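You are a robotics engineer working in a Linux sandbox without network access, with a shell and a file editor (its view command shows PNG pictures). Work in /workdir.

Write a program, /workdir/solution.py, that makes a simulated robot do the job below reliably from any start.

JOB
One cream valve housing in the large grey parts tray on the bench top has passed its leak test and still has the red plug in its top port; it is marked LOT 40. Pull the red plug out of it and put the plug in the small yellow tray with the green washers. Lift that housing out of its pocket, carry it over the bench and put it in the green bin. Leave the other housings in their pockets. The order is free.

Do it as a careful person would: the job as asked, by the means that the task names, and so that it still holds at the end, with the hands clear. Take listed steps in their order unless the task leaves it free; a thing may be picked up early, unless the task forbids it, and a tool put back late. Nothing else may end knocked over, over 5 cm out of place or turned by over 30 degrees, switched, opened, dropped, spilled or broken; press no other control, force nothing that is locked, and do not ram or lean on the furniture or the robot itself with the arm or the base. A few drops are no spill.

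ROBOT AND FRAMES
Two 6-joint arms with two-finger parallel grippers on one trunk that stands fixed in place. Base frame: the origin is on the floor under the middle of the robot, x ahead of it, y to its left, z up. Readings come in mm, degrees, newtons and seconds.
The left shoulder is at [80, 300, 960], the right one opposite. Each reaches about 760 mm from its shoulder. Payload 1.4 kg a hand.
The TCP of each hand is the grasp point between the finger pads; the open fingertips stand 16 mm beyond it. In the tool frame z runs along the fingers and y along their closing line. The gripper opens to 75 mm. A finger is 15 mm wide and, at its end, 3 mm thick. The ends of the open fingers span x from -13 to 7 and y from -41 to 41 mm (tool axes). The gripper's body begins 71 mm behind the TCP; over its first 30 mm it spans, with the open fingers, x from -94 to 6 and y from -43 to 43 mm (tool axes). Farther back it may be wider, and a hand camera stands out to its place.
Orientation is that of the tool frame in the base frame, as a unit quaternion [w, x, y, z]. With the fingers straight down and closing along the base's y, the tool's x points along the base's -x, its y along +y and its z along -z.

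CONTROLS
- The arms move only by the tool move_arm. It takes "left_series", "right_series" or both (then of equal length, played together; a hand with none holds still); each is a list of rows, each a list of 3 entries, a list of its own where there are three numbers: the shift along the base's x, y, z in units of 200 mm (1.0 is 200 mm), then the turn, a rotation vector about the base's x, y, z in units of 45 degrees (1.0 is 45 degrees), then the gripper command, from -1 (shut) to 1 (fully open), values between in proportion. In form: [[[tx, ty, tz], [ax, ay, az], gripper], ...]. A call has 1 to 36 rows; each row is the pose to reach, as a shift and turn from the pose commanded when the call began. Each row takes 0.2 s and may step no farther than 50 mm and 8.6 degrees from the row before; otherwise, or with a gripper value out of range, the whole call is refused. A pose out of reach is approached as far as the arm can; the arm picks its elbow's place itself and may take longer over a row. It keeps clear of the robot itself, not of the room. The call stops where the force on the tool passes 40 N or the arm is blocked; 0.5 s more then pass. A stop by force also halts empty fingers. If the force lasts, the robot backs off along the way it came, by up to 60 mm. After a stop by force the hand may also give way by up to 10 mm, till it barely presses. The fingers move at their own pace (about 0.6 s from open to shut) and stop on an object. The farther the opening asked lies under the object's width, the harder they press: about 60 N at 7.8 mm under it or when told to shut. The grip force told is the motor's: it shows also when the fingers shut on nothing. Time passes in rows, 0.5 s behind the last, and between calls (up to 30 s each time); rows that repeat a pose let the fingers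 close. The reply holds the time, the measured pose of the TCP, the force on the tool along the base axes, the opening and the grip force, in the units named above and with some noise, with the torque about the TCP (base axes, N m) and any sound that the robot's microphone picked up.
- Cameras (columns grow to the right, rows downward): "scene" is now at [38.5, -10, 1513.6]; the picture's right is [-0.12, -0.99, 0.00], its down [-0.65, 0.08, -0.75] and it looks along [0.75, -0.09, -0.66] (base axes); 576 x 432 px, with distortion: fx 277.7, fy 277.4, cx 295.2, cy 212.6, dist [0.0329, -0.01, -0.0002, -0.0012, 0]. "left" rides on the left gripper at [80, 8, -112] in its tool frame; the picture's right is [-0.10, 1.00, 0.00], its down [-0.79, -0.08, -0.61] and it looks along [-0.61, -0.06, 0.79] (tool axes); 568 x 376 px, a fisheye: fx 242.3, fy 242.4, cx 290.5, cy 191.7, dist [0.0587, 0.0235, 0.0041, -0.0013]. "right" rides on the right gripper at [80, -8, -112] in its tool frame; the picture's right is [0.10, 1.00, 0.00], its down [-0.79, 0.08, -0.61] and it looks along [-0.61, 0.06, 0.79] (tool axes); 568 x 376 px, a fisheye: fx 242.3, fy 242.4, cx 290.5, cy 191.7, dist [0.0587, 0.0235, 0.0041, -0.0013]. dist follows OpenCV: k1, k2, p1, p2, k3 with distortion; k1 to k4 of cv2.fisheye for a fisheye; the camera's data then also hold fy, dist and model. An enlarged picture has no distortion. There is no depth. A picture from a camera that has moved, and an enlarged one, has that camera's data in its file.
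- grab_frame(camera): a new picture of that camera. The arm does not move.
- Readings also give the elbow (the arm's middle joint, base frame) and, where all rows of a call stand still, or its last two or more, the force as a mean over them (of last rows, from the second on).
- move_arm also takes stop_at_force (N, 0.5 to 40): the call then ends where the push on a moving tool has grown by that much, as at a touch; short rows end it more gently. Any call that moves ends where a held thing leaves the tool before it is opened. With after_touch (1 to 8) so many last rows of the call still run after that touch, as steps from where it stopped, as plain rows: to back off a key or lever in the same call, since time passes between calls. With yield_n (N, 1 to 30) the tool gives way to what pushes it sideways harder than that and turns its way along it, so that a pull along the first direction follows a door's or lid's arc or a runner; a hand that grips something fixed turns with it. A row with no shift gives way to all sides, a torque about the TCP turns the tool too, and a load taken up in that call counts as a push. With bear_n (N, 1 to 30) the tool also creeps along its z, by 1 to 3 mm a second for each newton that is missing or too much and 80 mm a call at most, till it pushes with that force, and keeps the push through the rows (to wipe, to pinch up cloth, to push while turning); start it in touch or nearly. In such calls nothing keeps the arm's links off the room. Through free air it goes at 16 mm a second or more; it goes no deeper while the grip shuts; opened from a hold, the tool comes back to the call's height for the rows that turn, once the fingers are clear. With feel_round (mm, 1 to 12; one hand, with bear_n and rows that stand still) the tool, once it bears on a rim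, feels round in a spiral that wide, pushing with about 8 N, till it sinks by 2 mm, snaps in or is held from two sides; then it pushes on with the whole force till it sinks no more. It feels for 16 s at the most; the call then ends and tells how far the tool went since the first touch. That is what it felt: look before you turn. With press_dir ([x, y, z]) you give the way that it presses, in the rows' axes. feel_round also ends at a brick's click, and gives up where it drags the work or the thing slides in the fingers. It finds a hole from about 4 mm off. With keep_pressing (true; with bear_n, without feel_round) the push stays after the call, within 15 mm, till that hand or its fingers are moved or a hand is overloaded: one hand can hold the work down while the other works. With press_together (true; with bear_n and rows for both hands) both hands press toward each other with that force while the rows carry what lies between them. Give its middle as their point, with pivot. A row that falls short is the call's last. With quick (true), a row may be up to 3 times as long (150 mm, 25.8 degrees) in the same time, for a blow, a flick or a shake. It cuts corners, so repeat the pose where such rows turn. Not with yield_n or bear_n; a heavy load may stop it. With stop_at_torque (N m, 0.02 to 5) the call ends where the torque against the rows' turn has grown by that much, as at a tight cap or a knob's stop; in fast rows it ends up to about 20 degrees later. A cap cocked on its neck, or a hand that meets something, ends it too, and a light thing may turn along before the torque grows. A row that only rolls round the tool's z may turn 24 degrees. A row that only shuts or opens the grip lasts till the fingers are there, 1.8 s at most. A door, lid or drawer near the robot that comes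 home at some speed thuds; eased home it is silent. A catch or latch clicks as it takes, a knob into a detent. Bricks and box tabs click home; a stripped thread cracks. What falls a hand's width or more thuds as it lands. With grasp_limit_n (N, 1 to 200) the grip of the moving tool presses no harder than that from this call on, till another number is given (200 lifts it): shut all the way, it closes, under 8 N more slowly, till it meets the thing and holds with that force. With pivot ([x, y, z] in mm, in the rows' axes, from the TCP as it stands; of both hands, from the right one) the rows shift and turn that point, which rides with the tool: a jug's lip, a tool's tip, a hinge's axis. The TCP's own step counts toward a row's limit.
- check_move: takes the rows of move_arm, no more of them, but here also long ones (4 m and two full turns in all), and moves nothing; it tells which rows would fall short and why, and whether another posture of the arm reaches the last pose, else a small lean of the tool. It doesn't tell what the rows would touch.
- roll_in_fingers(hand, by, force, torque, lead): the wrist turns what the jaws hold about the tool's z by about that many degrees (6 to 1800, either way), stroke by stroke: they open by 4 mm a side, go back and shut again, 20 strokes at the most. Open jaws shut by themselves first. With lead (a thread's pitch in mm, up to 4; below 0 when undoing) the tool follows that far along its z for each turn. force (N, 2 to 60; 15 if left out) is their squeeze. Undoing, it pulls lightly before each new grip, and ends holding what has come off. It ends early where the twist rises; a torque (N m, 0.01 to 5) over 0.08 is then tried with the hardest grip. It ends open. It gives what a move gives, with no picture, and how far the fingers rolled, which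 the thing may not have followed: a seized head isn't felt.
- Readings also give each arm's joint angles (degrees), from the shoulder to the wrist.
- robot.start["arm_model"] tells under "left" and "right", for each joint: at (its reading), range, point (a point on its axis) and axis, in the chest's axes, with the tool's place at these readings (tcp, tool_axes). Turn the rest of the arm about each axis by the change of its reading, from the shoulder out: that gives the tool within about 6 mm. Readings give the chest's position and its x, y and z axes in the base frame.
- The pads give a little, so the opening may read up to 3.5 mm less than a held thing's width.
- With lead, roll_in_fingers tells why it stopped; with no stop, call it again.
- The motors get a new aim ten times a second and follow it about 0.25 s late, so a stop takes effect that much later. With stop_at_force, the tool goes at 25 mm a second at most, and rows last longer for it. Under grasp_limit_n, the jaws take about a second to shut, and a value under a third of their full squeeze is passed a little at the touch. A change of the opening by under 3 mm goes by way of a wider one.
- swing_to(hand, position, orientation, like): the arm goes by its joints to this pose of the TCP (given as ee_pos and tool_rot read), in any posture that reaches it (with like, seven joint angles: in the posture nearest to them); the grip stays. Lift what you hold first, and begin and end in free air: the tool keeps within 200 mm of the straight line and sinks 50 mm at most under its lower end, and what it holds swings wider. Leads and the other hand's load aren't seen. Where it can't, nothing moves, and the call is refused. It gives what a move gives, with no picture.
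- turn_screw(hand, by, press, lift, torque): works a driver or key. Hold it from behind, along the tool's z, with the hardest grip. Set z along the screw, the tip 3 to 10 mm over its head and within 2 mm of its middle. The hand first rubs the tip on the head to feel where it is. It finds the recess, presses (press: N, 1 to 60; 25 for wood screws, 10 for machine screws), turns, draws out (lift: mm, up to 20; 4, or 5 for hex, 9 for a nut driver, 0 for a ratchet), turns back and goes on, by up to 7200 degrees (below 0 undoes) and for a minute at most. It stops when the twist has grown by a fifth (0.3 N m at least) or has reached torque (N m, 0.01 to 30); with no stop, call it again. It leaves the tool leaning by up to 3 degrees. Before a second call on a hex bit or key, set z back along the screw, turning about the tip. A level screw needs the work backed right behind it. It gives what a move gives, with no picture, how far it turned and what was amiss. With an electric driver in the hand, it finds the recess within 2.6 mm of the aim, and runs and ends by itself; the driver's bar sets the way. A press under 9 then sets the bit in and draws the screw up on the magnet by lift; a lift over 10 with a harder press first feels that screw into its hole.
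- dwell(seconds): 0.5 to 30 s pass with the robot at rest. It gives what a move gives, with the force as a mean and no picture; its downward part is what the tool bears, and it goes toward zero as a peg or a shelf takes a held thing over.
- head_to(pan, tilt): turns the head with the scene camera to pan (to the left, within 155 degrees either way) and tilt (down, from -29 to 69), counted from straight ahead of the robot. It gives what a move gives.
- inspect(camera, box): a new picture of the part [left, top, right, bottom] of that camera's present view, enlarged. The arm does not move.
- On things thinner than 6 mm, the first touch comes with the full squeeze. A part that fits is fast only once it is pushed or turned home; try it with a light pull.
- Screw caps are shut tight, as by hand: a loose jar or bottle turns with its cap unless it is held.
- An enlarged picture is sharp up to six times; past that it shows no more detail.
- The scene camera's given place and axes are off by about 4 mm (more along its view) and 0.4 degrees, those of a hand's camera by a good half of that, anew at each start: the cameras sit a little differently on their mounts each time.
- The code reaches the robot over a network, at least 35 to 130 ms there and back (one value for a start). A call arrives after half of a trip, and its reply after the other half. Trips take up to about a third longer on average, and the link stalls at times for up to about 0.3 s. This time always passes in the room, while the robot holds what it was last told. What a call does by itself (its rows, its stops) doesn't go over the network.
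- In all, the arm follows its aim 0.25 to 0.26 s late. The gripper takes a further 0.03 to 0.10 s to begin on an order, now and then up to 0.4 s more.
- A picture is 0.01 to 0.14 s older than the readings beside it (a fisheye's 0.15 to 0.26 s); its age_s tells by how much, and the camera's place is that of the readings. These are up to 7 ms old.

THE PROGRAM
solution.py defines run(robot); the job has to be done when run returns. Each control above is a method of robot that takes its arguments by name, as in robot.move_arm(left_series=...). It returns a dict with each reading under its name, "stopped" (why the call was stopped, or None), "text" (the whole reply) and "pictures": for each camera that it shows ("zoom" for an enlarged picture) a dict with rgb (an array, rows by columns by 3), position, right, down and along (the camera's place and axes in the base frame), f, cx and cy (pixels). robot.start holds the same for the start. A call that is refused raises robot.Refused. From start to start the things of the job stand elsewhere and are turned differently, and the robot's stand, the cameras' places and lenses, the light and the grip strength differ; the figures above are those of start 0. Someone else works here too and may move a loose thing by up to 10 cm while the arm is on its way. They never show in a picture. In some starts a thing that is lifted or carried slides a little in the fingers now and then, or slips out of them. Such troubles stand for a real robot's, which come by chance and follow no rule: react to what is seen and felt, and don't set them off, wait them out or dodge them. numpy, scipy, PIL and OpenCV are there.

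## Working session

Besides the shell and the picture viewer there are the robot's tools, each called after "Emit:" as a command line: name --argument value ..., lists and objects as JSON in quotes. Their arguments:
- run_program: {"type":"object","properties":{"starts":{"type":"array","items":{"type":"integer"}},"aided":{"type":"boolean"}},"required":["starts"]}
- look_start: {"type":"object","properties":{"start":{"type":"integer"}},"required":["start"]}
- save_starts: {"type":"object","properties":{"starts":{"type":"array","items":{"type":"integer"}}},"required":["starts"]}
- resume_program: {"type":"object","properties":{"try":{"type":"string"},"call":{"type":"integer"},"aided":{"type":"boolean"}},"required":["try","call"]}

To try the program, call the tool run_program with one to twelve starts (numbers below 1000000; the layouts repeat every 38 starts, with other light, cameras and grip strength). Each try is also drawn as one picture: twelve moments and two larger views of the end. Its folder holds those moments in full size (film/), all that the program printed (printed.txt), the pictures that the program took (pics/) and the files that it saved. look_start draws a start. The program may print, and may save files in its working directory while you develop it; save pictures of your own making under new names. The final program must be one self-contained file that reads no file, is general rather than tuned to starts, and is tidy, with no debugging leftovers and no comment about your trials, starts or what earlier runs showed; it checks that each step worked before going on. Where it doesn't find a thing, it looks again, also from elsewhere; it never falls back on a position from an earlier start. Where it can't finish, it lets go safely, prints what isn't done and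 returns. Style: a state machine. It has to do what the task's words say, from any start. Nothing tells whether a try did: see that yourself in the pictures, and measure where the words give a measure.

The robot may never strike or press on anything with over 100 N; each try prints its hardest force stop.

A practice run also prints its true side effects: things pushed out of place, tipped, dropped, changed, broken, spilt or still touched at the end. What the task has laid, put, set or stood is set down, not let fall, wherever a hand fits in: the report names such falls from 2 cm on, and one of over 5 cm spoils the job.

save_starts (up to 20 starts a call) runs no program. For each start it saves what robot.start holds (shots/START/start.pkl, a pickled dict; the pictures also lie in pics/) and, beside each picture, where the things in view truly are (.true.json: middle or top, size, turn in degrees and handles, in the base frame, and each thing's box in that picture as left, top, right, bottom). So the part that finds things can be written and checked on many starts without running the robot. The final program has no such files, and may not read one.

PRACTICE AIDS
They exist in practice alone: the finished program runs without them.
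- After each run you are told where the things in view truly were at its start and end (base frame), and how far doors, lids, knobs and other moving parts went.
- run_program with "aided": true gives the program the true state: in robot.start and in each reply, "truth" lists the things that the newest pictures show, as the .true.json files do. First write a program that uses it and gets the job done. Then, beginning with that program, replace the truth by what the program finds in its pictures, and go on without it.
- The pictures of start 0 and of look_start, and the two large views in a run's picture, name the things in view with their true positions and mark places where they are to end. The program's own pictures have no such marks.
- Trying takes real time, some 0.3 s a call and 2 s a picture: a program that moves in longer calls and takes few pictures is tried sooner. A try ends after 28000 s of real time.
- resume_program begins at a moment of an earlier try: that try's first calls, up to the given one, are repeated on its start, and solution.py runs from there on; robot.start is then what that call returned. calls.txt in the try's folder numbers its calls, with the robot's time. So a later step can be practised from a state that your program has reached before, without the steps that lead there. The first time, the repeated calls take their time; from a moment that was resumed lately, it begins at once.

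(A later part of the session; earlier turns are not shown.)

```bash
cd /workdir && cat mk.sh && wc -l src/*.py && cat src/60_job.py
```

```text
#!/bin/bash
cd /workdir; cat src/*.py > solution.py; [ "$1" = final ] || cat dev/trace.py $1 >> solution.py; python3 -m py_compile solution.py; rm -rf __pycache__
  105 src/10_geometry.py
  156 src/20_shapes.py
  232 src/30_vision.py
  217 src/40_planning.py
  221 src/50_rig.py
  485 src/60_job.py
 1416 total


# ------------------------------------------------------------------ the job

# A container is seen at a height and with a least area, and what belongs in it by its colour and area.
# The load goes in from entry above the floor, within leeway of the middle, with these headings and this
# much tilt, and may feel for the floor this far below where it is expected.
Container = namedtuple('Container', 'thing block walls height area content colour content_area '
                                    'floor entry leeway headings tilt feel')
TRAY_GOAL = Container(YELLOW_TRAY, TRAY_BLOCK, TRAY, 12, 1200, 'plug', 'red', 120,
                      WASHER_TOP - 2, 80, (14, 8), [span(180)], 80, 0)
BIN_GOAL = Container(GREEN_BIN, BIN_BLOCK, BIN_WALLS, 60, 8000, 'housing', 'cream', 500,
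                     BIN_FLOOR, 175, (30, 35), [(-135, -45), (45, 135)], 30, 12)

PARKED = {'left': shift([290, 490, 1130]) @ aim(15, 50), 'right': shift([290, -490, 1130]) @ aim(-15, 50)}
LOOKOUTS = {'left': shift([370, 160, 1120]) @ aim(-15, 35), 'right': shift([370, -200, 1120]) @ aim(10, 35)}
GAZES = [(0, 48), (25, 45), (-25, 45), (0, 62), (0, 34)]
HEADINGS = turn(Z, np.arange(0, 360, 15))
LIES = np.concatenate([turn(X, np.arange(0, 360, 45)), turn(Y, np.array([45, 90, 135, -45, -90, -135]))])
TILTS = spin(np.vstack([np.zeros(3), 8 * np.eye(3), -8 * np.eye(3)]))
LEVEL = (20, 20, 8, .5, .5, 10)
READING_ERROR = 50
TRIES_PER_STATE, TRIES_IN_ALL = 5, 14


class Bench:
    """Where things lie, and the looks that find them."""

    def __init__(self, rig):
        self.rig = rig
        self.poses, self.neighbours, self.parts_tray, self.pocket = {}, [], [], None

    @property
    def front(self):
        """A thing that is carried beyond this x is well over the bench."""
        return place(self.pocket)[0] - 80

    def things(self, without=None):
        solids = {'bin': BIN_BLOCK, 'tray': TRAY_BLOCK, 'housing': HOUSING, 'plug': PLUG}
        return self.neighbours + [(pose, solids[name]) for name, pose in self.poses.items() if name != without]

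    def obstacles(self):
        return [(shift(Z * BENCH_HEIGHT), BENCH), *self.parts_tray, *self.things()]

    def free_spot(self, side):
        """A place along the front of the bench, toward one side, with room round it for a load."""
        spots = shift(np.outer(place(self.pocket)[1] + np.arange(65, -650, -15), Y) + X * (self.front + 55))
        gaps = clearance(spots, Z * (BENCH_HEIGHT + np.array([[15], [50]])), self.things(), 70)
        return place(spots[np.argmax(gaps + place(spots)[:, 1] * (.2 if side == 'left' else -.03))])[:2]

    def ground(self, point):
        """The height of what lies under a point."""
        point = np.r_[point[:2], BENCH_HEIGHT + PARTS_TRAY_HEIGHT / 2]
        on_tray = clearance(shift(point), np.zeros((1, 3)), self.parts_tray) < 0
        return BENCH_HEIGHT + PARTS_TRAY_HEIGHT * on_tray

    def zoom(self, view, thing, guesses):
        return self.rig.zoom(view.name, apply(guesses, thing.solid.corners).reshape(-1, 3), 10)

    def spot_container(self, view, container):
        thing = container.thing
        for blob in view.blobs(thing.parts[0].colour, BENCH_HEIGHT + container.height, container.area)[:3]:
            guesses = shift(blob.mean(0) - Z * container.height) @ HEADINGS
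            pose = locate(self.zoom(view, thing, guesses), thing, guesses, 60, LEVEL, standing=True, tries=4)
            if pose is not None:
                self.poses[thing.name] = pose
                return True

    def spot_pocketed(self, view):
        height = BENCH_HEIGHT + POCKET_HEIGHT + PLUG_SEAT[2, 3]
        for blob in sorted(view.blobs('red', height, 120, 1500), key=lambda blob: norm(blob.mean(0)))[:4]:
            guesses = shift(blob.mean(0)) @ HEADINGS @ inverse(PLUG_SEAT)
            close = self.zoom(view, POCKETED_HOUSING, guesses)
            pose = locate(close, POCKETED_HOUSING, guesses, 20, LEVEL, standing=True)
            if pose is not None:
                self.poses['housing'] = self.pocket = pose
                self.map_neighbours(view)
                return True

    def map_neighbours(self, view):
        """Take the other cream things in line with the pocket, and the tray under them all, as obstacles."""
        self.neighbours, row = [], [0]
        for blob in view.blobs('cream', place(self.pocket)[2], 1500):
            blob = apply(inverse(self.pocket), blob)
            if abs(blob[:, 0].mean()) < 80 and abs(blob[:, 1].mean()) > 60 and blob[:, 1].mean() > -100:
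                sides = np.percentile(blob[:, 1], [3, 97])
                self.neighbours.append((self.pocket, Solid([box(span(76), sides, span(POCKET_HEIGHT - 8))])))
                row += list(sides)
        heights = np.array([0, PARTS_TRAY_HEIGHT]) - POCKET_HEIGHT
        self.parts_tray = [(self.pocket, Solid([box((-116, 214), (min(row) - 78, max(row) + 78), heights)]))]

    def hide_neighbours(self, view):
        for neighbour in self.neighbours:
            view.hide(*neighbour)

    def spot_stowed(self, view, container):
        pose = self.poses[container.thing.name]
        close = self.zoom(view, container.thing, pose)
        return close.shows_inside(pose, container.block, container.colour, container.content_area)

    def spot_loose(self, view, thing):
        """Find a thing that has fallen, however it lies. So many poses are tried that the fit has to be close."""
        thing = thing._replace(least_quality=.78)
        size = norm(np.ptp(thing.solid.corners, axis=0))
        self.hide_neighbours(view)
        for blob in view.blobs(thing.parts[0].colour, BENCH_HEIGHT + size / 4, size ** 2 / 25, size ** 2, 690)[:3]:
            rests = shift(np.outer(-thing.solid.bottom(LIES), Z)) @ LIES
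            below = shift(np.r_[blob.mean(0)[:2], self.ground(blob.mean(0))])
            guesses = (below @ HEADINGS[:, None] @ rests).reshape(-1, 4, 4)
            close = self.zoom(view, thing, guesses)
            self.hide_neighbours(close)
            pose = locate(close, thing, guesses, size / 4, (10, 10, 10, 10, 10, 10), tries=12)
            if pose is not None:
                ray = place(pose) - place(close.pose)
                self.poses[thing.name] = shift(ray / ray[2] * (self.ground(place(pose)) - thing.solid.bottom(pose))) @ pose
                return True


class Job:
    """The state machine: each state does one step, checks it and names the next."""

    def __init__(self, robot):
        self.rig = Rig(robot)
        self.bench = Bench(self.rig)
        self.left, self.right = self.rig.hands
        self.plugged, self.lifted, self.stowed = True, False, set()
        self.setbacks = Counter()

    def holder(self, name):
        return next((hand for hand in self.rig.hands if hand.load and hand.load.name == name), None)

    # ---- looking

    def scan(self, spot):
        """Look over the bench, from one angle after another and then by the free hands, till spot succeeds."""
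        for hand in self.rig.hands:
            self.stand_by(hand)
        for gaze in GAZES:
            self.rig.turn_head(gaze)
            if spot(self.rig.look('scene')):
                return True
        for hand in self.rig.hands:
            if not hand.load:
                self.travel(hand, LOOKOUTS[hand.side])
                self.rig.call('dwell', seconds=.5)
                if spot(self.rig.look(hand.side)):
                    return True
                self.stand_by(hand)
        return False

    def track_down(self, thing, container):
        """Find out whether a thing that no hand holds is in its container, or else where it lies."""
        def spot(view):
            if self.bench.spot_stowed(view, container):
                self.stowed.add(thing.name)
            elif self.bench.spot_loose(view, thing):
                self.stowed.discard(thing.name)
            else:
                return False
            return True

        self.bench.poses.pop(thing.name, None)
        self.scan(spot)

    def sight(self, hand, thing, guesses, slack, spread, loyalty=0):
        """Where a hand's camera sees a thing, in the frame of that arm's readings."""
        guesses = np.reshape(guesses, (-1, 4, 4))
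        for more in (1, 2.2):
            view = self.rig.zoom(hand.side, apply(guesses, thing.solid.corners).reshape(-1, 3), more * slack * .7)
            if thing.name == 'housing':
                self.bench.hide_neighbours(view)
            pose = locate(view, thing, guesses, more * slack, spread, tries=len(guesses), loyalty=loyalty)
            if pose is not None:
                return pose
        raise Setback(f'the {hand.side} camera does not find the {thing.name}')

    def check_place(self, thing, seen):
        """A thing that is farther off than the readings can explain has been moved."""
        moved = norm(place(seen) - place(self.bench.poses[thing.name]))
        if moved > READING_ERROR + 6 * sum(self.setbacks.values()):
            self.bench.poses[thing.name] = seen
            raise Setback(f'the {thing.name} is no longer where it was')

    def check_hold(self, hand):
        """Measure how the load sits in the fingers, in case it has slid."""
        load, swings = hand.load._replace(least_quality=.58), turn(Y, np.array([0, 12, -20, 24, -36, 36]))
        try:
            pose = self.sight(hand, load, hand.pose @ swings @ hand.held, 12, (6, 6, 6, 1, 2, 1), .011)
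        except Setback:
            if not hand.load:
                raise
            twists = spin(25 * np.array(list(itertools.product((0, -1, 1), repeat=3))))
            pose = self.sight(hand, load, hand.pose @ twists @ hand.held, 20, (6, 6, 6, 8, 8, 8), .003)
        hand.held = inverse(hand.pose) @ pose

    # ---- moving

    def travel(self, hand, goal):
        self.rig.travel(hand, goal, self.bench.obstacles(), hand.load and self.bench.front)

    def stand_by(self, hand):
        """Take a hand out of the way and out of the view; a load stays low over the bench."""
        if not hand.load:
            if norm(place(hand.pose) - place(PARKED[hand.side])) > 40:
                self.travel(hand, PARKED[hand.side])
            return
        x, y = self.bench.free_spot(hand.side)
        if norm(apply(hand.pose, place(hand.held))[:2] - (x, y)) > 45:
            region = [(x - 20, x + 20), (y - 12, y + 12), BENCH_HEIGHT + np.array([50, 250])]
            pose, _ = plan_holding(hand, region, self.bench.obstacles(),
                                   lambda pose: place(pose)[:, 2] / 40 + tilt_of(pose) / 15)
            self.travel(hand, pose @ inverse(hand.held))

    def steer(self, hand, thing, pose, station, first):
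        """Bring a hand to a station near a thing, by its camera. Returns the thing's pose."""
        for _ in range(3):
            self.rig.settle(hand, pose @ station, 8 if first else 3)
            seen = self.sight(hand, thing, pose @ TILTS, 45 if first else 15, (15, 15, 15, 5, 5, 5), .004)
            error, pose = norm(place(seen @ station) - place(pose @ station)), seen
            if error < (18 if first else 7):
                break
        return pose

    def approach(self, plan, thing, pose):
        plan.hand.opening = plan.grasp.opening
        self.travel(plan.hand, pose @ plan.stations[0])
        return self.steer(plan.hand, thing, pose, plan.stations[0], True)

    def seize(self, plan, thing, pose):
        """Go on from the first station to the last, and shut the fingers there. Returns the thing's pose."""
        _, hand, grasp, stations = plan
        for behind, station in zip(stations, stations[1:-1]):
            hand.trail.append(pose @ behind)
            pose = self.steer(hand, thing, pose, station, False)
        hand.trail.append(pose @ stations[-2])
        self.rig.settle(hand, pose @ stations[-1], 1.2, pace=10)
        self.rig.grip(hand, 0)
        if not grasp.widths[0] < hand.width < grasp.widths[1]:
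            self.rig.grip(hand, grasp.opening)
            raise Setback(f'the {hand.side} hand missed its hold on the {thing.name}')
        hand.held, hand.ajar, hand.trail = inverse(grasp.pose), grasp.opening, []
        return pose

    def plan_pick(self, thing, favourite):
        pose = self.bench.poses[thing.name]
        obstacles = self.bench.obstacles()
        if thing.name == 'housing' and not self.setbacks['pick_housing'] > 1:
            stations = TUBE.pose @ back([110, 45, 0])
            path = np.concatenate([pose @ stations, [shift(Z * 45) @ pose @ TUBE.pose]])
            quality = rate_approach(self.left, TUBE.opening, path, obstacles)
            if quality > 3 or not self.lifted:
                return Plan(quality, self.left, TUBE, stations)
        pullers = [(tab.pose, self.right.solid(tab.opening)) for tab in TABS[:2] if self.plugged]
        plans = [plan_site(hand, site, pose, obstacles, pullers) for hand in self.rig.hands for site in SITES[thing.name]]
        best = max(plans, key=lambda plan: plan.quality + 2 * (plan.hand is favourite and plan.quality > 2))
        if best.quality < -3:
            raise Setback(f'no hand can get at the {thing.name}')
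        return best

    def pick(self, thing, look, favourite):
        """Take up a thing that looks like this where it lies."""
        if thing.name not in self.bench.poses:
            raise Setback(f'the {thing.name} is nowhere to be seen')
        plan = self.plan_pick(thing, favourite)
        hand = plan.hand
        pose = self.approach(plan, look, self.bench.poses[thing.name])
        self.check_place(thing, pose)
        self.seize(plan, look, pose)
        hand.load, self.lifted = thing, True
        del self.bench.poses[thing.name]
        lifts = shift(np.outer(np.arange(80, 30, -5), Z)) @ hand.pose
        self.rig.move(hand, lifts[np.argmax(np.minimum(hand.room(lifts), 5))], pace=12)
        self.check_hold(hand)

    def meet(self, holder, options, strain, after):
        """Bring the held housing to where the other hand can take one of the (grasp, stations) options.
        The holder must also reach the strained pose, and the helper the pose after the grasp."""
        helper, front = self.rig.other(holder), self.bench.front
        region = [(front + 30, front + 130), (-60, 220), BENCH_HEIGHT + np.array([90, 280])]

        def cost(pose):
            over_tray = ramp(norm(place(pose)[:, :2] - place(self.bench.poses['tray'])[:2]), 160, 80)
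            return (place(pose)[:, 2] - BENCH_HEIGHT) / 40 + tilt_of(pose) / 40 + 6 * over_tray

        self.stand_by(helper)
        self.check_hold(holder)
        best, meeting = Plan(0, None, None, None), None
        for grasp, stations in options:
            gap = clearance(stations, helper.solid(grasp.opening).skin(16), [(inverse(holder.held), holder.solid())])
            leeway = 2 * gap.min() + 12
            if best.quality < min(leeway, 20):
                pose, quality = plan_holding(holder, region, self.bench.obstacles(), cost, [np.eye(4), strain],
                                             helper, [stations[0], stations[-1], after @ stations[-1]])
                if min(quality, leeway) > best.quality:
                    best, meeting = Plan(min(quality, leeway), helper, grasp, stations), pose
        if meeting is None:
            raise Setback('there is no place where the hands can meet', 'put_down')
        self.travel(holder, meeting @ inverse(holder.held))
        self.rig.settle(holder, meeting @ inverse(holder.held), 8)
        return best

    def way_in(self, hand, container, target):
        """The way down into a container; what stands round it is as far off the readings as it is."""
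        name = container.thing.name
        offset = shift(place(target) - place(self.bench.poses[name]))
        others = [(offset @ pose, solid) for pose, solid in self.bench.parts_tray + self.bench.things(without=name)]
        path, quality = plan_descent(hand, container, target, others)
        if quality < -8:
            raise Setback(f'the {hand.side} hand cannot get into the {name}',
                          'hand_over' if container is BIN_GOAL else 'put_down')
        return path

    def set_down(self, hand, container):
        """Carry the load to a container, lower it by the hand's camera, let go and come back out."""
        thing = container.thing
        target = self.bench.poses[thing.name]
        self.travel(hand, target @ self.way_in(hand, container, target)[0])
        self.check_hold(hand)
        target = self.sight(hand, thing, [target, target @ turn(Z, 180)], 60, (25, 25, 25, 5, 5, 10))
        self.check_place(thing, target)
        path = self.way_in(hand, container, target)
        if norm(step_between(hand.pose, target @ path[0])[3:]) > 30:
            self.travel(hand, target @ path[0])
        for station in path[:-1]:
            self.rig.settle(hand, target @ station, 3)
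            hand.trail.append(hand.pose)
            target = self.sight(hand, thing._replace(least_quality=.55), target, 15, (8, 8, 8, 2, 2, 3))
        self.rig.settle(hand, target @ shift(Z * 8) @ path[-1], 2.5, pace=10)
        self.rig.lower(hand, 8 + container.feel)
        self.rig.release(hand, min(hand.width + 14, OPEN))
        self.rig.withdraw(hand)

    def unload(self, hand):
        """Set a hand's load, if it has one, down on the bench."""
        if hand.load:
            self.stand_by(hand)
            hand.trail = [hand.pose]
            self.rig.lower(hand, hand.load.solid.bottom(hand.pose @ hand.held) - BENCH_HEIGHT + 25)
            self.rig.release(hand, hand.ajar)
            self.rig.withdraw(hand)

    # ---- the states

    def begin(self):
        for hand in self.rig.hands:
            _, y, z = place(hand.pose)
            self.rig.move(hand, shift([260, y, max(z, BENCH_HEIGHT + 130)]) @ attitude(hand.pose), pace=40)
        return 'survey'

    def survey(self):
        """Find the containers, and whatever no hand holds."""
        for container in (TRAY_GOAL, BIN_GOAL):
            name = container.thing.name
            if not self.scan(lambda view: self.bench.spot_container(view, container)) and name not in self.bench.poses:
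                raise Setback(f'the {name} is nowhere to be seen')
        if not self.lifted:
            if not self.scan(self.bench.spot_pocketed):
                raise Setback('no housing with a red plug is to be seen')
        elif not self.holder('housing'):
            self.track_down(ANY_HOUSING, BIN_GOAL)
        if not self.plugged and not self.holder('plug'):
            self.track_down(RED_PLUG, TRAY_GOAL)
        return 'decide'

    def decide(self):
        if self.holder('plug'):
            return 'stow_plug'
        if self.holder('housing') and self.plugged:
            return 'pull_plug'
        if self.holder('housing'):
            return 'stow_housing' if self.right.load else 'hand_over'
        if 'housing' not in self.stowed:
            return 'pick_housing'
        return 'report' if 'plug' in self.stowed else 'pick_plug'

    def pick_housing(self):
        look = ANY_HOUSING if self.lifted else POCKETED_HOUSING
        self.pick(ANY_HOUSING, look, self.left if self.plugged else self.right)
        return 'decide'

    def pick_plug(self):
        self.pick(RED_PLUG, RED_PLUG, self.right)
        return 'decide'

    def pull_plug(self):
        holder = self.holder('housing')
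        options = [(tab, shift(np.outer([20, 10, 6, 0], Z)) @ tab.pose @ back([75, 30, 12, 0])) for tab in TABS]
        plan = self.meet(holder, options, shift(-Z * 80), shift(Z * 80))
        puller = plan.hand
        pose = self.approach(plan, ANY_HOUSING, holder.pose @ holder.held)
        port = self.rig.zoom(puller.side, apply(pose, SEATED_PLUG.corners), 20)
        if port.area(port.mask('red').sum(), place(pose)) < 40:
            self.plugged = False
            raise Setback('the plug has already left its port')
        pose = self.seize(plan, PLUGGED_HOUSING, pose)
        puller.trail = [pose @ plan.stations[0]]
        try:
            self.tug(holder, puller, pose[:3, 2])
        except Setback:
            with suppress(Setback):
                self.rig.grip(puller, plan.grasp.opening)
            raise
        self.plugged = False
        puller.load, puller.held, puller.trail = RED_PLUG, puller.held @ PLUG_SEAT, []
        self.rig.move(puller, shift(25 * pose[:3, 2]) @ puller.pose @ back(50))
        self.check_hold(puller)
        return 'decide'

    def tug(self, holder, puller, axis):
        """Draw the hands apart along the port's axis till the plug is out."""
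        goals = {holder: shift(-9 * axis) @ holder.pose, puller: shift(11 * axis) @ puller.pose}
        apart = (place(puller.pose) - place(holder.pose)) @ axis
        strains = {hand: np.zeros(6) for hand in goals}
        for _ in range(13):
            steps = {hand: step_between(hand.pose, goal) for hand, goal in goals.items()}
            strains = {hand: strains[hand] + step for hand, step in steps.items()}
            self.rig.drive({hand: np.outer([.5, 1], step) for hand, step in steps.items()})
            if puller.width < LEAST_WIDTH['plug']:
                raise Setback('the fingers slid off the plug')
            if (place(puller.pose) - place(holder.pose)) @ axis > apart + 18:
                return
        self.rig.drive({hand: np.outer(np.linspace(0, -1, 16), strain) for hand, strain in strains.items()})
        raise Setback('the plug does not come out')

    def stow_plug(self):
        hand = self.holder('plug')
        self.stand_by(self.rig.other(hand))
        self.set_down(hand, TRAY_GOAL)
        return 'survey'

    def hand_over(self):
        giver = self.holder('housing')
        grasps = [TOWER, STEEP_TUBE] if giver is self.left else [TUBE, TOWER]
        options = [(grasp, grasp.pose @ back([95, 45, 0])) for grasp in grasps]
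        plan = self.meet(giver, options, inverse(giver.held) @ back(70) @ giver.held, np.eye(4))
        self.seize(plan, ANY_HOUSING, self.approach(plan, ANY_HOUSING, giver.pose @ giver.held))
        plan.hand.load, giver.trail = ANY_HOUSING, [giver.pose @ back(75)]
        self.rig.release(giver, giver.ajar)
        self.rig.withdraw(giver)
        self.stand_by(giver)
        self.check_hold(plan.hand)
        return 'decide'

    def stow_housing(self):
        self.set_down(self.right, BIN_GOAL)
        return 'survey'

    def recover(self):
        for hand in self.rig.hands:
            self.rig.withdraw(hand)
        return 'survey'

    def put_down(self):
        """Put down what is held awkwardly, so that it can be taken up anew."""
        self.unload(self.holder('plug') or self.holder('housing'))
        return 'survey'

    def give_up(self):
        for hand in self.rig.hands:
            for step in (self.rig.withdraw, self.unload, self.stand_by):
                with suppress(Setback):
                    step(hand)
        return 'report'

    def report(self):
        left_over = [text for text, pending in (
            ('the plug is still in the housing', self.plugged),
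            ('the plug was not seen in the yellow tray', 'plug' not in self.stowed),
            ('the housing was not seen in the green bin', 'housing' not in self.stowed)) if pending]
        print('Not done: ' + '; '.join(left_over) if left_over else 'Done: plug in the tray, housing in the bin')

    def run(self):
        state = 'begin'
        while state:
            try:
                state = getattr(self, state)()
            except Setback as setback:
                print(f'{state}: {setback}')
                self.setbacks[state] += 1
                spent = self.setbacks[state] >= TRIES_PER_STATE or sum(self.setbacks.values()) >= TRIES_IN_ALL
                state = 'give_up' if spent else setback.remedy


def run(robot):
    Job(robot).run()
```

```bash
cd /workdir && cat src/50_rig.py && cat dev/brief.sh dev/trace.py dev/drop.py
```

```text
# ------------------------------------------------------------------ the robot

OPEN = 75
LEAST_WIDTH = {'housing': 10, 'plug': 1.2}
TRUNK = (np.eye(4), Solid([box((-200, 130), span(200), (0, 1600))]))


class Setback(Exception):
    """A step did not work out. The remedy names the state to go on with."""

    def __init__(self, reason, remedy='recover'):
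        super().__init__(reason)
        self.remedy = remedy


class Hand:
    """What is known of one arm: its readings, and the thing in its fingers."""

    def __init__(self, side, readings):
        self.side, self.readings = side, readings
        self.linkage = Linkage(readings['arm_model'][side], readings['chest position'])
        self.mount = inverse(self.pose) @ Camera(readings['pictures'][side]).pose
        self.opening = OPEN
        self.load, self.held, self.ajar = None, None, OPEN  # the thing, its pose in the tool, the opening that frees it
        self.trail = []  # the poses that lead back out of a tight place, nearest last

    @property
    def pose(self):
        pose = shift(self.readings[self.side + '_ee_pos'])
        pose[:3, :3] = Rotation.from_quat(np.roll(self.readings[self.side + '_tool_rot'], -1)).as_matrix()
        return pose

    @property
    def width(self):
        return self.readings[self.side + '_grip_width']

    def room(self, poses):
        return self.linkage.joints(poses)[1]

    def solid(self, opening=None):
        return hand_solid(self.side, 2 * round((self.width if opening is None else opening) / 2))

    def skin(self, spacing):
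        """Points on the hand and on its load, in the tool frame."""
        load = [apply(self.held, self.load.solid.skin(spacing))] if self.load else []
        return np.vstack([self.solid(max(self.width, self.opening)).skin(spacing), *load])

    def limbs(self):
        """The upper arm and the forearm, roughly, as an obstacle."""
        links = self.linkage.links(self.linkage.joints(self.pose)[0])
        shoulder, elbow, wrist = (apply(links[i], self.linkage.points[i]) for i in (1, 2, 3))
        cube = box(span(40), span(40), span(40))
        return np.eye(4), Solid([np.vstack([cube + elbow, cube + end]) for end in (shoulder, wrist)])

    def obstacles(self):
        load = [(self.pose @ self.held, self.load.solid)] if self.load else []
        return [(self.pose, self.solid()), self.limbs(), *load]


class Rig:
    """The robot's moves and looks."""

    def __init__(self, robot):
        self.robot, self.readings = robot, dict(robot.start)
        self.left, self.right = self.hands = Hand('left', self.readings), Hand('right', self.readings)
        self.cameras = {name: Camera(picture) for name, picture in robot.start['pictures'].items()}
        self.whites, self.gaze = {}, None

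    def other(self, hand):
        return self.right if hand is self.left else self.left

    def call(self, control, **arguments):
        """Call a control, take in its readings and notice a load that has gone."""
        try:
            reply = getattr(self.robot, control)(**arguments)
        except self.robot.Refused as refusal:
            raise Setback(f'{control} was refused: {refusal}')
        self.readings.update(reply)
        for hand in self.hands:
            if hand.load and hand.width < LEAST_WIDTH[hand.load.name]:
                name, hand.load = hand.load.name, None
                hand.trail = hand.trail or [shift(Z * 30) @ hand.pose @ back(60)]
                raise Setback(f'the {name} slipped out of the {hand.side} hand')
        return reply

    def drive(self, steps):
        """Play steps, counted from the present pose, on one hand or on both."""
        rows = {hand.side + '_series': [[(step[:3] / 200).tolist(), (step[3:] / 45).tolist(), 2 * hand.opening / OPEN - 1]
                                        for step in series] for hand, series in steps.items()}
        reply = self.call('move_arm', **rows)
        if reply['stopped']:
            raise Setback(f'a move was stopped: {reply["stopped"]}')
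        return reply

    def follow(self, hand, path, pace):
        """Move along finely spaced poses, by at most pace mm and 7 degrees a row."""
        steps = step_between(path[:-1], path[1:])
        way = np.r_[0, np.cumsum(np.maximum(norm(steps[:, :3]) / pace, norm(steps[:, 3:]) / 7))]
        count = int(way[-1]) + 1
        marks = np.interp(np.linspace(0, way[-1], count + 1)[1:], way, np.arange(len(way)))
        index = np.minimum(marks.astype(int), len(steps) - 1)
        rows = np.concatenate([path[:1], stepped(path[index], steps[index] * (marks - index)[:, None])])
        for first in range(0, count, 22):
            self.drive({hand: step_between(rows[first], rows[first + 1:first + 23])})

    def move(self, hand, goal, pace=20):
        if hand.room(goal) < -10:
            raise Setback(f'the {hand.side} hand cannot reach its goal')
        self.follow(hand, np.array([hand.pose, goal]), pace)

    def nudge(self, hand, by):
        self.follow(hand, np.array([hand.pose, shift(by) @ hand.pose]), 10)

    def settle(self, hand, goal, tolerance, pace=15):
        """Move straight to a pose, and go on correcting, since friction holds the joints back.
        Corrections that bring no way strain the arm against something, so they are taken back."""
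        strain = np.zeros(3)
        for _ in range(9):
            error = step_between(hand.pose, goal)
            if norm(error[:3]) < tolerance and norm(error[3:]) < max(tolerance, 1.5):
                return
            if norm(strain) > 45:
                break
            self.move(hand, goal, pace)
            strain += place(goal) - place(hand.pose)
        missing = norm(place(goal) - place(hand.pose))
        if norm(strain) > 25:
            self.nudge(hand, -strain + 15 * unit(strain))
        if missing > tolerance + 6:
            raise Setback(f'the {hand.side} hand is held back')

    def lower(self, hand, depth):
        """Go down in small steps, by depth or till the hand stops following; then take the strain off."""
        heights = [place(hand.pose)[2]]
        while heights[0] - heights[-1] < depth - 2:
            self.nudge(hand, -Z * 5)
            heights.append(place(hand.pose)[2])
            if len(heights) > 4 and heights[-5] - heights[-1] < 5:
                return self.nudge(hand, Z * 15)

    def withdraw(self, hand):
        while hand.trail:
            self.follow(hand, np.array([hand.pose, hand.trail.pop()]), 20)

    def travel(self, hand, goal, obstacles, front=None):
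        """Move to a pose along a bow of the joints that clears the obstacles and keeps a load beyond x = front."""
        linkage, skin = hand.linkage, hand.skin(26)
        obstacles = [*obstacles, *self.other(hand).obstacles(), TRUNK]
        ends = np.array([hand.pose, goal])
        start, end = linkage.joints(ends)[0]
        shares = np.linspace(0, 1, 15)[1:-1, None]
        gaps = clearance(ends, skin, obstacles)
        wanted = np.minimum(45, np.minimum(gaps[0] + 80 * shares, gaps[1] + 80 * (1 - shares)))

        def route(bows, share):
            middle = np.clip((start + end) / 2 + bows, linkage.limits[:, 0] + 4, linkage.limits[:, 1] - 4)
            share = share[..., None]
            return linkage.pose((1 - share) ** 2 * start + 2 * share * (1 - share) * middle + share ** 2 * end)

        def spare(bows):
            poses = route(bows, shares)
            worst = np.minimum(clearance(poses, skin, obstacles, 45) - wanted, 0).min(0)
            if hand.load:
                worst += np.minimum(place(poses)[..., 0] - min(front, *place(ends)[:, 0]), 0).min(0) / 4
            return worst - norm(bows) / 30

        bow = np.zeros(6)
        if spare(bow[None])[0] < -3:
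            bow, score = search(lambda bows: -norm(bows), spare, [span(100)] * 6, rounds=5, count=48)
            if score < -35:
                raise Setback(f'there is no free way for the {hand.side} hand')
        self.follow(hand, route(bow, np.linspace(0, 1, 60)), 28 if hand.load else 42)

    def grip(self, hand, opening):
        hand.opening = opening
        self.drive({hand: np.zeros((2, 6))})

    def release(self, hand, opening):
        hand.load = None
        self.grip(hand, opening)

    def turn_head(self, gaze):
        if gaze != self.gaze:
            self.call('head_to', pan=gaze[0], tilt=gaze[1])
            self.gaze = gaze

    def view(self, name, picture):
        if name not in self.whites:
            self.whites[name] = white_of(picture['rgb'])
        view = View(name, picture, self.whites[name])
        for hand in self.hands:
            if name == 'scene':
                for obstacle in hand.obstacles():
                    view.hide(*obstacle)
            elif name == hand.side:
                view.hide(hand.pose, Solid(finger_pieces(round(hand.width))))
        return view

    def look(self, name):
        picture = self.call('grab_frame', camera=name)['pictures'][name]
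        self.cameras[name] = Camera(picture)
        return self.view(name, picture)

    def zoom(self, name, points, margin):
        """A picture of these points with a margin round them: enlarged, unless they fill the view."""
        camera = self.cameras[name]
        if name != 'scene':
            self.call('dwell', seconds=.5)
            hand = self.left if name == 'left' else self.right
            camera.pose = hand.pose @ hand.mount
        pixels = camera.project(points)
        margin *= camera.focal[0] / norm(points.mean(0) - place(camera.pose))
        low = np.clip(pixels.min(0) - margin, 0, camera.size - 20).astype(int)
        high = np.clip(pixels.max(0) + margin, low + 20, camera.size).astype(int)
        if (high - low).max() > 340:
            return self.look(name)
        if name not in self.whites:
            self.look(name)
        return self.view(name, self.call('inspect', camera=name, box=[*low.tolist(), *high.tolist()])['pictures']['zoom'])
#!/bin/bash
# compact view of a run: ./dev/brief.sh 021
for d in /workdir/runs/$1_start*; do echo "== $(basename $d)"; grep -E "SETBACK|MOVED|FAIL|held|meet|descent|lowered|pick |loose|grip .* 0 |TEXT" $d/trace.txt | grep -v "heard: pop" | sed -E 's/^ *([0-9]+) +[0-9.]+ +/\1 /; s/ \[[0-9,-]+\]\[[0-9,-]+\]$//' | cut -c1-${2:-70} | tr '\n' '|'; echo; done


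# ---- DEV TRACE (not part of the final program)
import pickle as _pk, time as _tm
np.set_printoptions(precision=1, suppress=True, linewidth=200)
_LOG = open('trace.txt', 'w')
_S = {'t': 0, 'n': 0, 'job': None, 'looks': []}
def _say(*a):
    print(f"{_S['n']:3d} {_S['t']:6.1f}", *a, file=_LOG, flush=True)
def _p(T):
    R = Rotation.from_matrix(T[:3, :3]).as_euler('ZYX', degrees=True)
    return f'{place(T).round().astype(int).tolist()}{R.round().astype(int).tolist()}'.replace(' ', '')
def _wrap(cls, name, after=None, before=None):
    f = getattr(cls, name) if isinstance(cls, type) else cls[name]
    def g(*a, **k):
        if before: before(*a, **k)
        t = _tm.process_time()
        try: r = f(*a, **k)
        except Setback as e:
            if not hasattr(e, 'said'): e.said = 1; _say('SETBACK in', name, e)
            raise
        _S['dt'] = _tm.process_time() - t
        if after: after(r, *a, **k)
        return r
    if isinstance(cls, type): setattr(cls, name, g)
    else: cls[name] = g
def _pre(self, control, **k): _S['n'] += 1
def _call(r, self, control, **k):
    _S['t'] = self.readings['time']
    ex = [l for l in r.get('text', '').split('\n') if l and not l.startswith(('time', 'left_', 'right_', 'chest', 'head', 'left joints', 'right joints'))]
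    if ex and control not in ('grab_frame', 'inspect'): _say('   TEXT', ex)
    if 'truth' in r and control in ('grab_frame', 'inspect'): _S['truth'] = r['truth']
    for x in r.get('truth', []):
        if x['name'] in ('yellow small parts tray', 'green parts bin', 'parts tray'):
            old = _S.setdefault(x['name'], x)
            if norm(np.subtract(old['centre'], x['centre'])) > 2 or abs(old['yaw'] - x['yaw']) > 2:
                _say('   MOVED', x['name'], old['centre'], old['yaw'], '->', x['centre'], x['yaw']); _S[x['name']] = x
_wrap(Rig, 'call', _call, _pre)
def _view(v, self, name, picture): v.rgb, v.picture, v.n, v.name, v.white = picture['rgb'], picture, _S['n'], name, self.whites[name]
_wrap(Rig, 'view', _view)
_fit = fit
def fit(*a):
    s = _fit(*a); _S.setdefault('fits', []).append(s); return s
def _locate(r, view, thing, guesses, *a, **k):
    fits = _S.pop('fits', []); b = max(fits, key=lambda s: s.quality) if fits else None
    if r is not None: b = [s for s in fits if s.pose is r][0]
    g = np.reshape(guesses, (-1, 4, 4))[0]
    names = {'housing': 'valve housing', 'plug': 'red port plug', 'tray': 'yellow small parts tray', 'bin': 'green parts bin'}
    tr = [x for x in _S.get('truth', []) if x['name'] == names[thing.name] and b and norm(np.array(x['centre']) - place(b.pose)) < 110]
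    _say('  see', view.name, thing.name, 'OK' if r is not None else 'FAIL', b and _p(b.pose), [float(round(s.quality, 2)) for s in fits[:4]], b and float(round(b.quality, 2)), 'd', b and step_between(g, b.pose).round().astype(int).tolist(), *[(x['centre'], x['yaw'], x['tilt']) for x in tr[:1]])
    if b:
        im = view.rgb.copy()
        for part in thing.parts:
            P, N, d, w, vis = measure(view, thing, part, b.pose, 2)
            for u, ww, vv in zip(view.project(apply(b.pose, P)), w, vis):
                cv2.circle(im, tuple(int(q) for q in np.clip(np.round(u), -999, 9999)), 1, (255, 0, 255) if ww > .3 else (0, 255, 255) if not vv else (0, 0, 255), -1)
        cv2.putText(im, f'{view.n} {thing.name} {b.quality:.2f}', (5, 20), 0, .7, (255, 255, 0), 2)
        _pk.dump(dict(picture=view.picture, white=view.white, hidden=view.maps['hidden'] > .5, name=thing.name, parts=len(thing.parts), pocket=thing is POCKETED_HOUSING, pose=b.pose, q=b.quality, guesses=guesses, args=(a, k), cam=view.name, truth=tr[:1]), open(f'fit_{view.n:03d}.pkl', 'wb'))
        cv2.imwrite(f'fit_{view.n:03d}.jpg', im[:, :, ::-1])
_wrap(globals(), 'locate', _locate)
_wrap(globals(), 'plan_descent', lambda r, h, c, t, o: _say('  descent', round(float(r[1]), 1), r[0] is not None and _p(r[0][-1] @ h.held)))
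_wrap(Rig, 'grip', lambda r, self, hand, o: _say('  grip', hand.side, round(o), hand.width, _p(hand.pose)))
_wrap(Rig, 'travel', lambda r, self, hand, goal, *a: _say('  travel', hand.side, _p(goal), step_between(goal, hand.pose).round().astype(int).tolist()))
def _settle(r, self, hand, goal, tol, **k):
    if tol < 3: _say('  settle', hand.side, step_between(goal, hand.pose), 'room', round(float(hand.room(goal))))
_wrap(Rig, 'settle', _settle)
_wrap(Job, 'check_hold', lambda r, self, hand: _say('  held', hand.side, _p(inverse(hand.held)), hand.width))
for _n in 'begin survey pick_housing pick_plug pull_plug stow_plug hand_over stow_housing recover put_down give_up report'.split():
    _wrap(Job, _n, before=lambda self, *a, _n=_n: _say('STATE', _n))
_wrap(Rig, 'lower', lambda r, self, hand, d: _say('  lowered', round(_S['z'] - place(hand.pose)[2], 1), 'of', d), lambda self, hand, d: _S.update(z=place(hand.pose)[2]))
_wrap(Job, 'plan_pick', lambda r, *a: _say('  pick', r.hand.side, round(float(r.quality), 1), _p(r.stations[-1]), r.grasp.opening))
_wrap(Job, 'meet', lambda r, *a: _say('  meet', r.hand.side, round(float(r.quality), 1), _p(r.grasp.pose)))
_wrap(Bench, 'spot_stowed', lambda r, self, v, c: _say('  stowed?', c.content, r))
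_wrap(Bench, 'spot_loose', lambda r, self, v, t: _say('  loose?', t.name, r and _p(self.poses[t.name])))


# ---- DEV: deliberate drops, to practise the recovery
_PLAN = {(535.0, -275.0): [['pull_plug', 'left', 'after', 1]], (524.0, -227.0): [['stow_plug', 'right', 'mid', 1]], (512.0, -216.0): [['hand_over', 'left', 'after', 1]], (553.0, -236.0): [['stow_housing', 'right', 'mid', 1]], (512.0, -323.0): [['stow_plug', 'left', 'after', 1]], (516.0, -248.0): [['stow_plug', 'right', 'before', 1]]}
_say0 = _say
def _say(*a):
    if a[0] == 'STATE': _S['state'], _S['count'] = a[1], Counter()
    _say0(*a)
_init = Rig.__init__
def _init2(self, robot):
    _init(self, robot)
    b = [x for x in robot.start['truth'] if x['name'] == 'green parts bin'][0]['centre'][:2]
    _S['drops'] = min(_PLAN.items(), key=lambda kv: norm(np.subtract(kv[0], b)))[1]
Rig.__init__ = _init2
def _drop(rig, event):
    _S['count'][event] += 1
    for d in _S['drops']:
        if d[0] == _S['state'] and d[2] == event and d[3] == _S['count'][event]:
            _S['drops'].remove(d); hand = getattr(rig, d[1]); _say('   DROP', d, _p(hand.pose @ hand.held))
            row = lambda g: [[0, 0, 0], [0, 0, 0], g]
            _S['n'] += 1
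            rig.robot.move_arm(**{d[1] + '_series': [row(min(1, 2 * (hand.width + 20) / 75 - 1))] * 6 + [row(-1)] * 4})
            return rig.call('dwell', seconds=.5)
_travel = Rig.travel
def _travel2(self, hand, goal, *a):
    _drop(self, 'before'); _S['intravel'] = True
    _travel(self, hand, goal, *a); _S['intravel'] = False
    _drop(self, 'after')
Rig.travel = _travel2
_follow = Rig.follow
def _follow2(self, hand, path, pace):
    if len(path) > 50 and hand.load and any(d[0] == _S['state'] and d[2] == 'mid' and d[1] == hand.side for d in _S['drops']):
        _follow(self, hand, path[:30], pace); _drop(self, 'mid'); path = path[29:]
    _follow(self, hand, path, pace)
Rig.follow = _follow2
```

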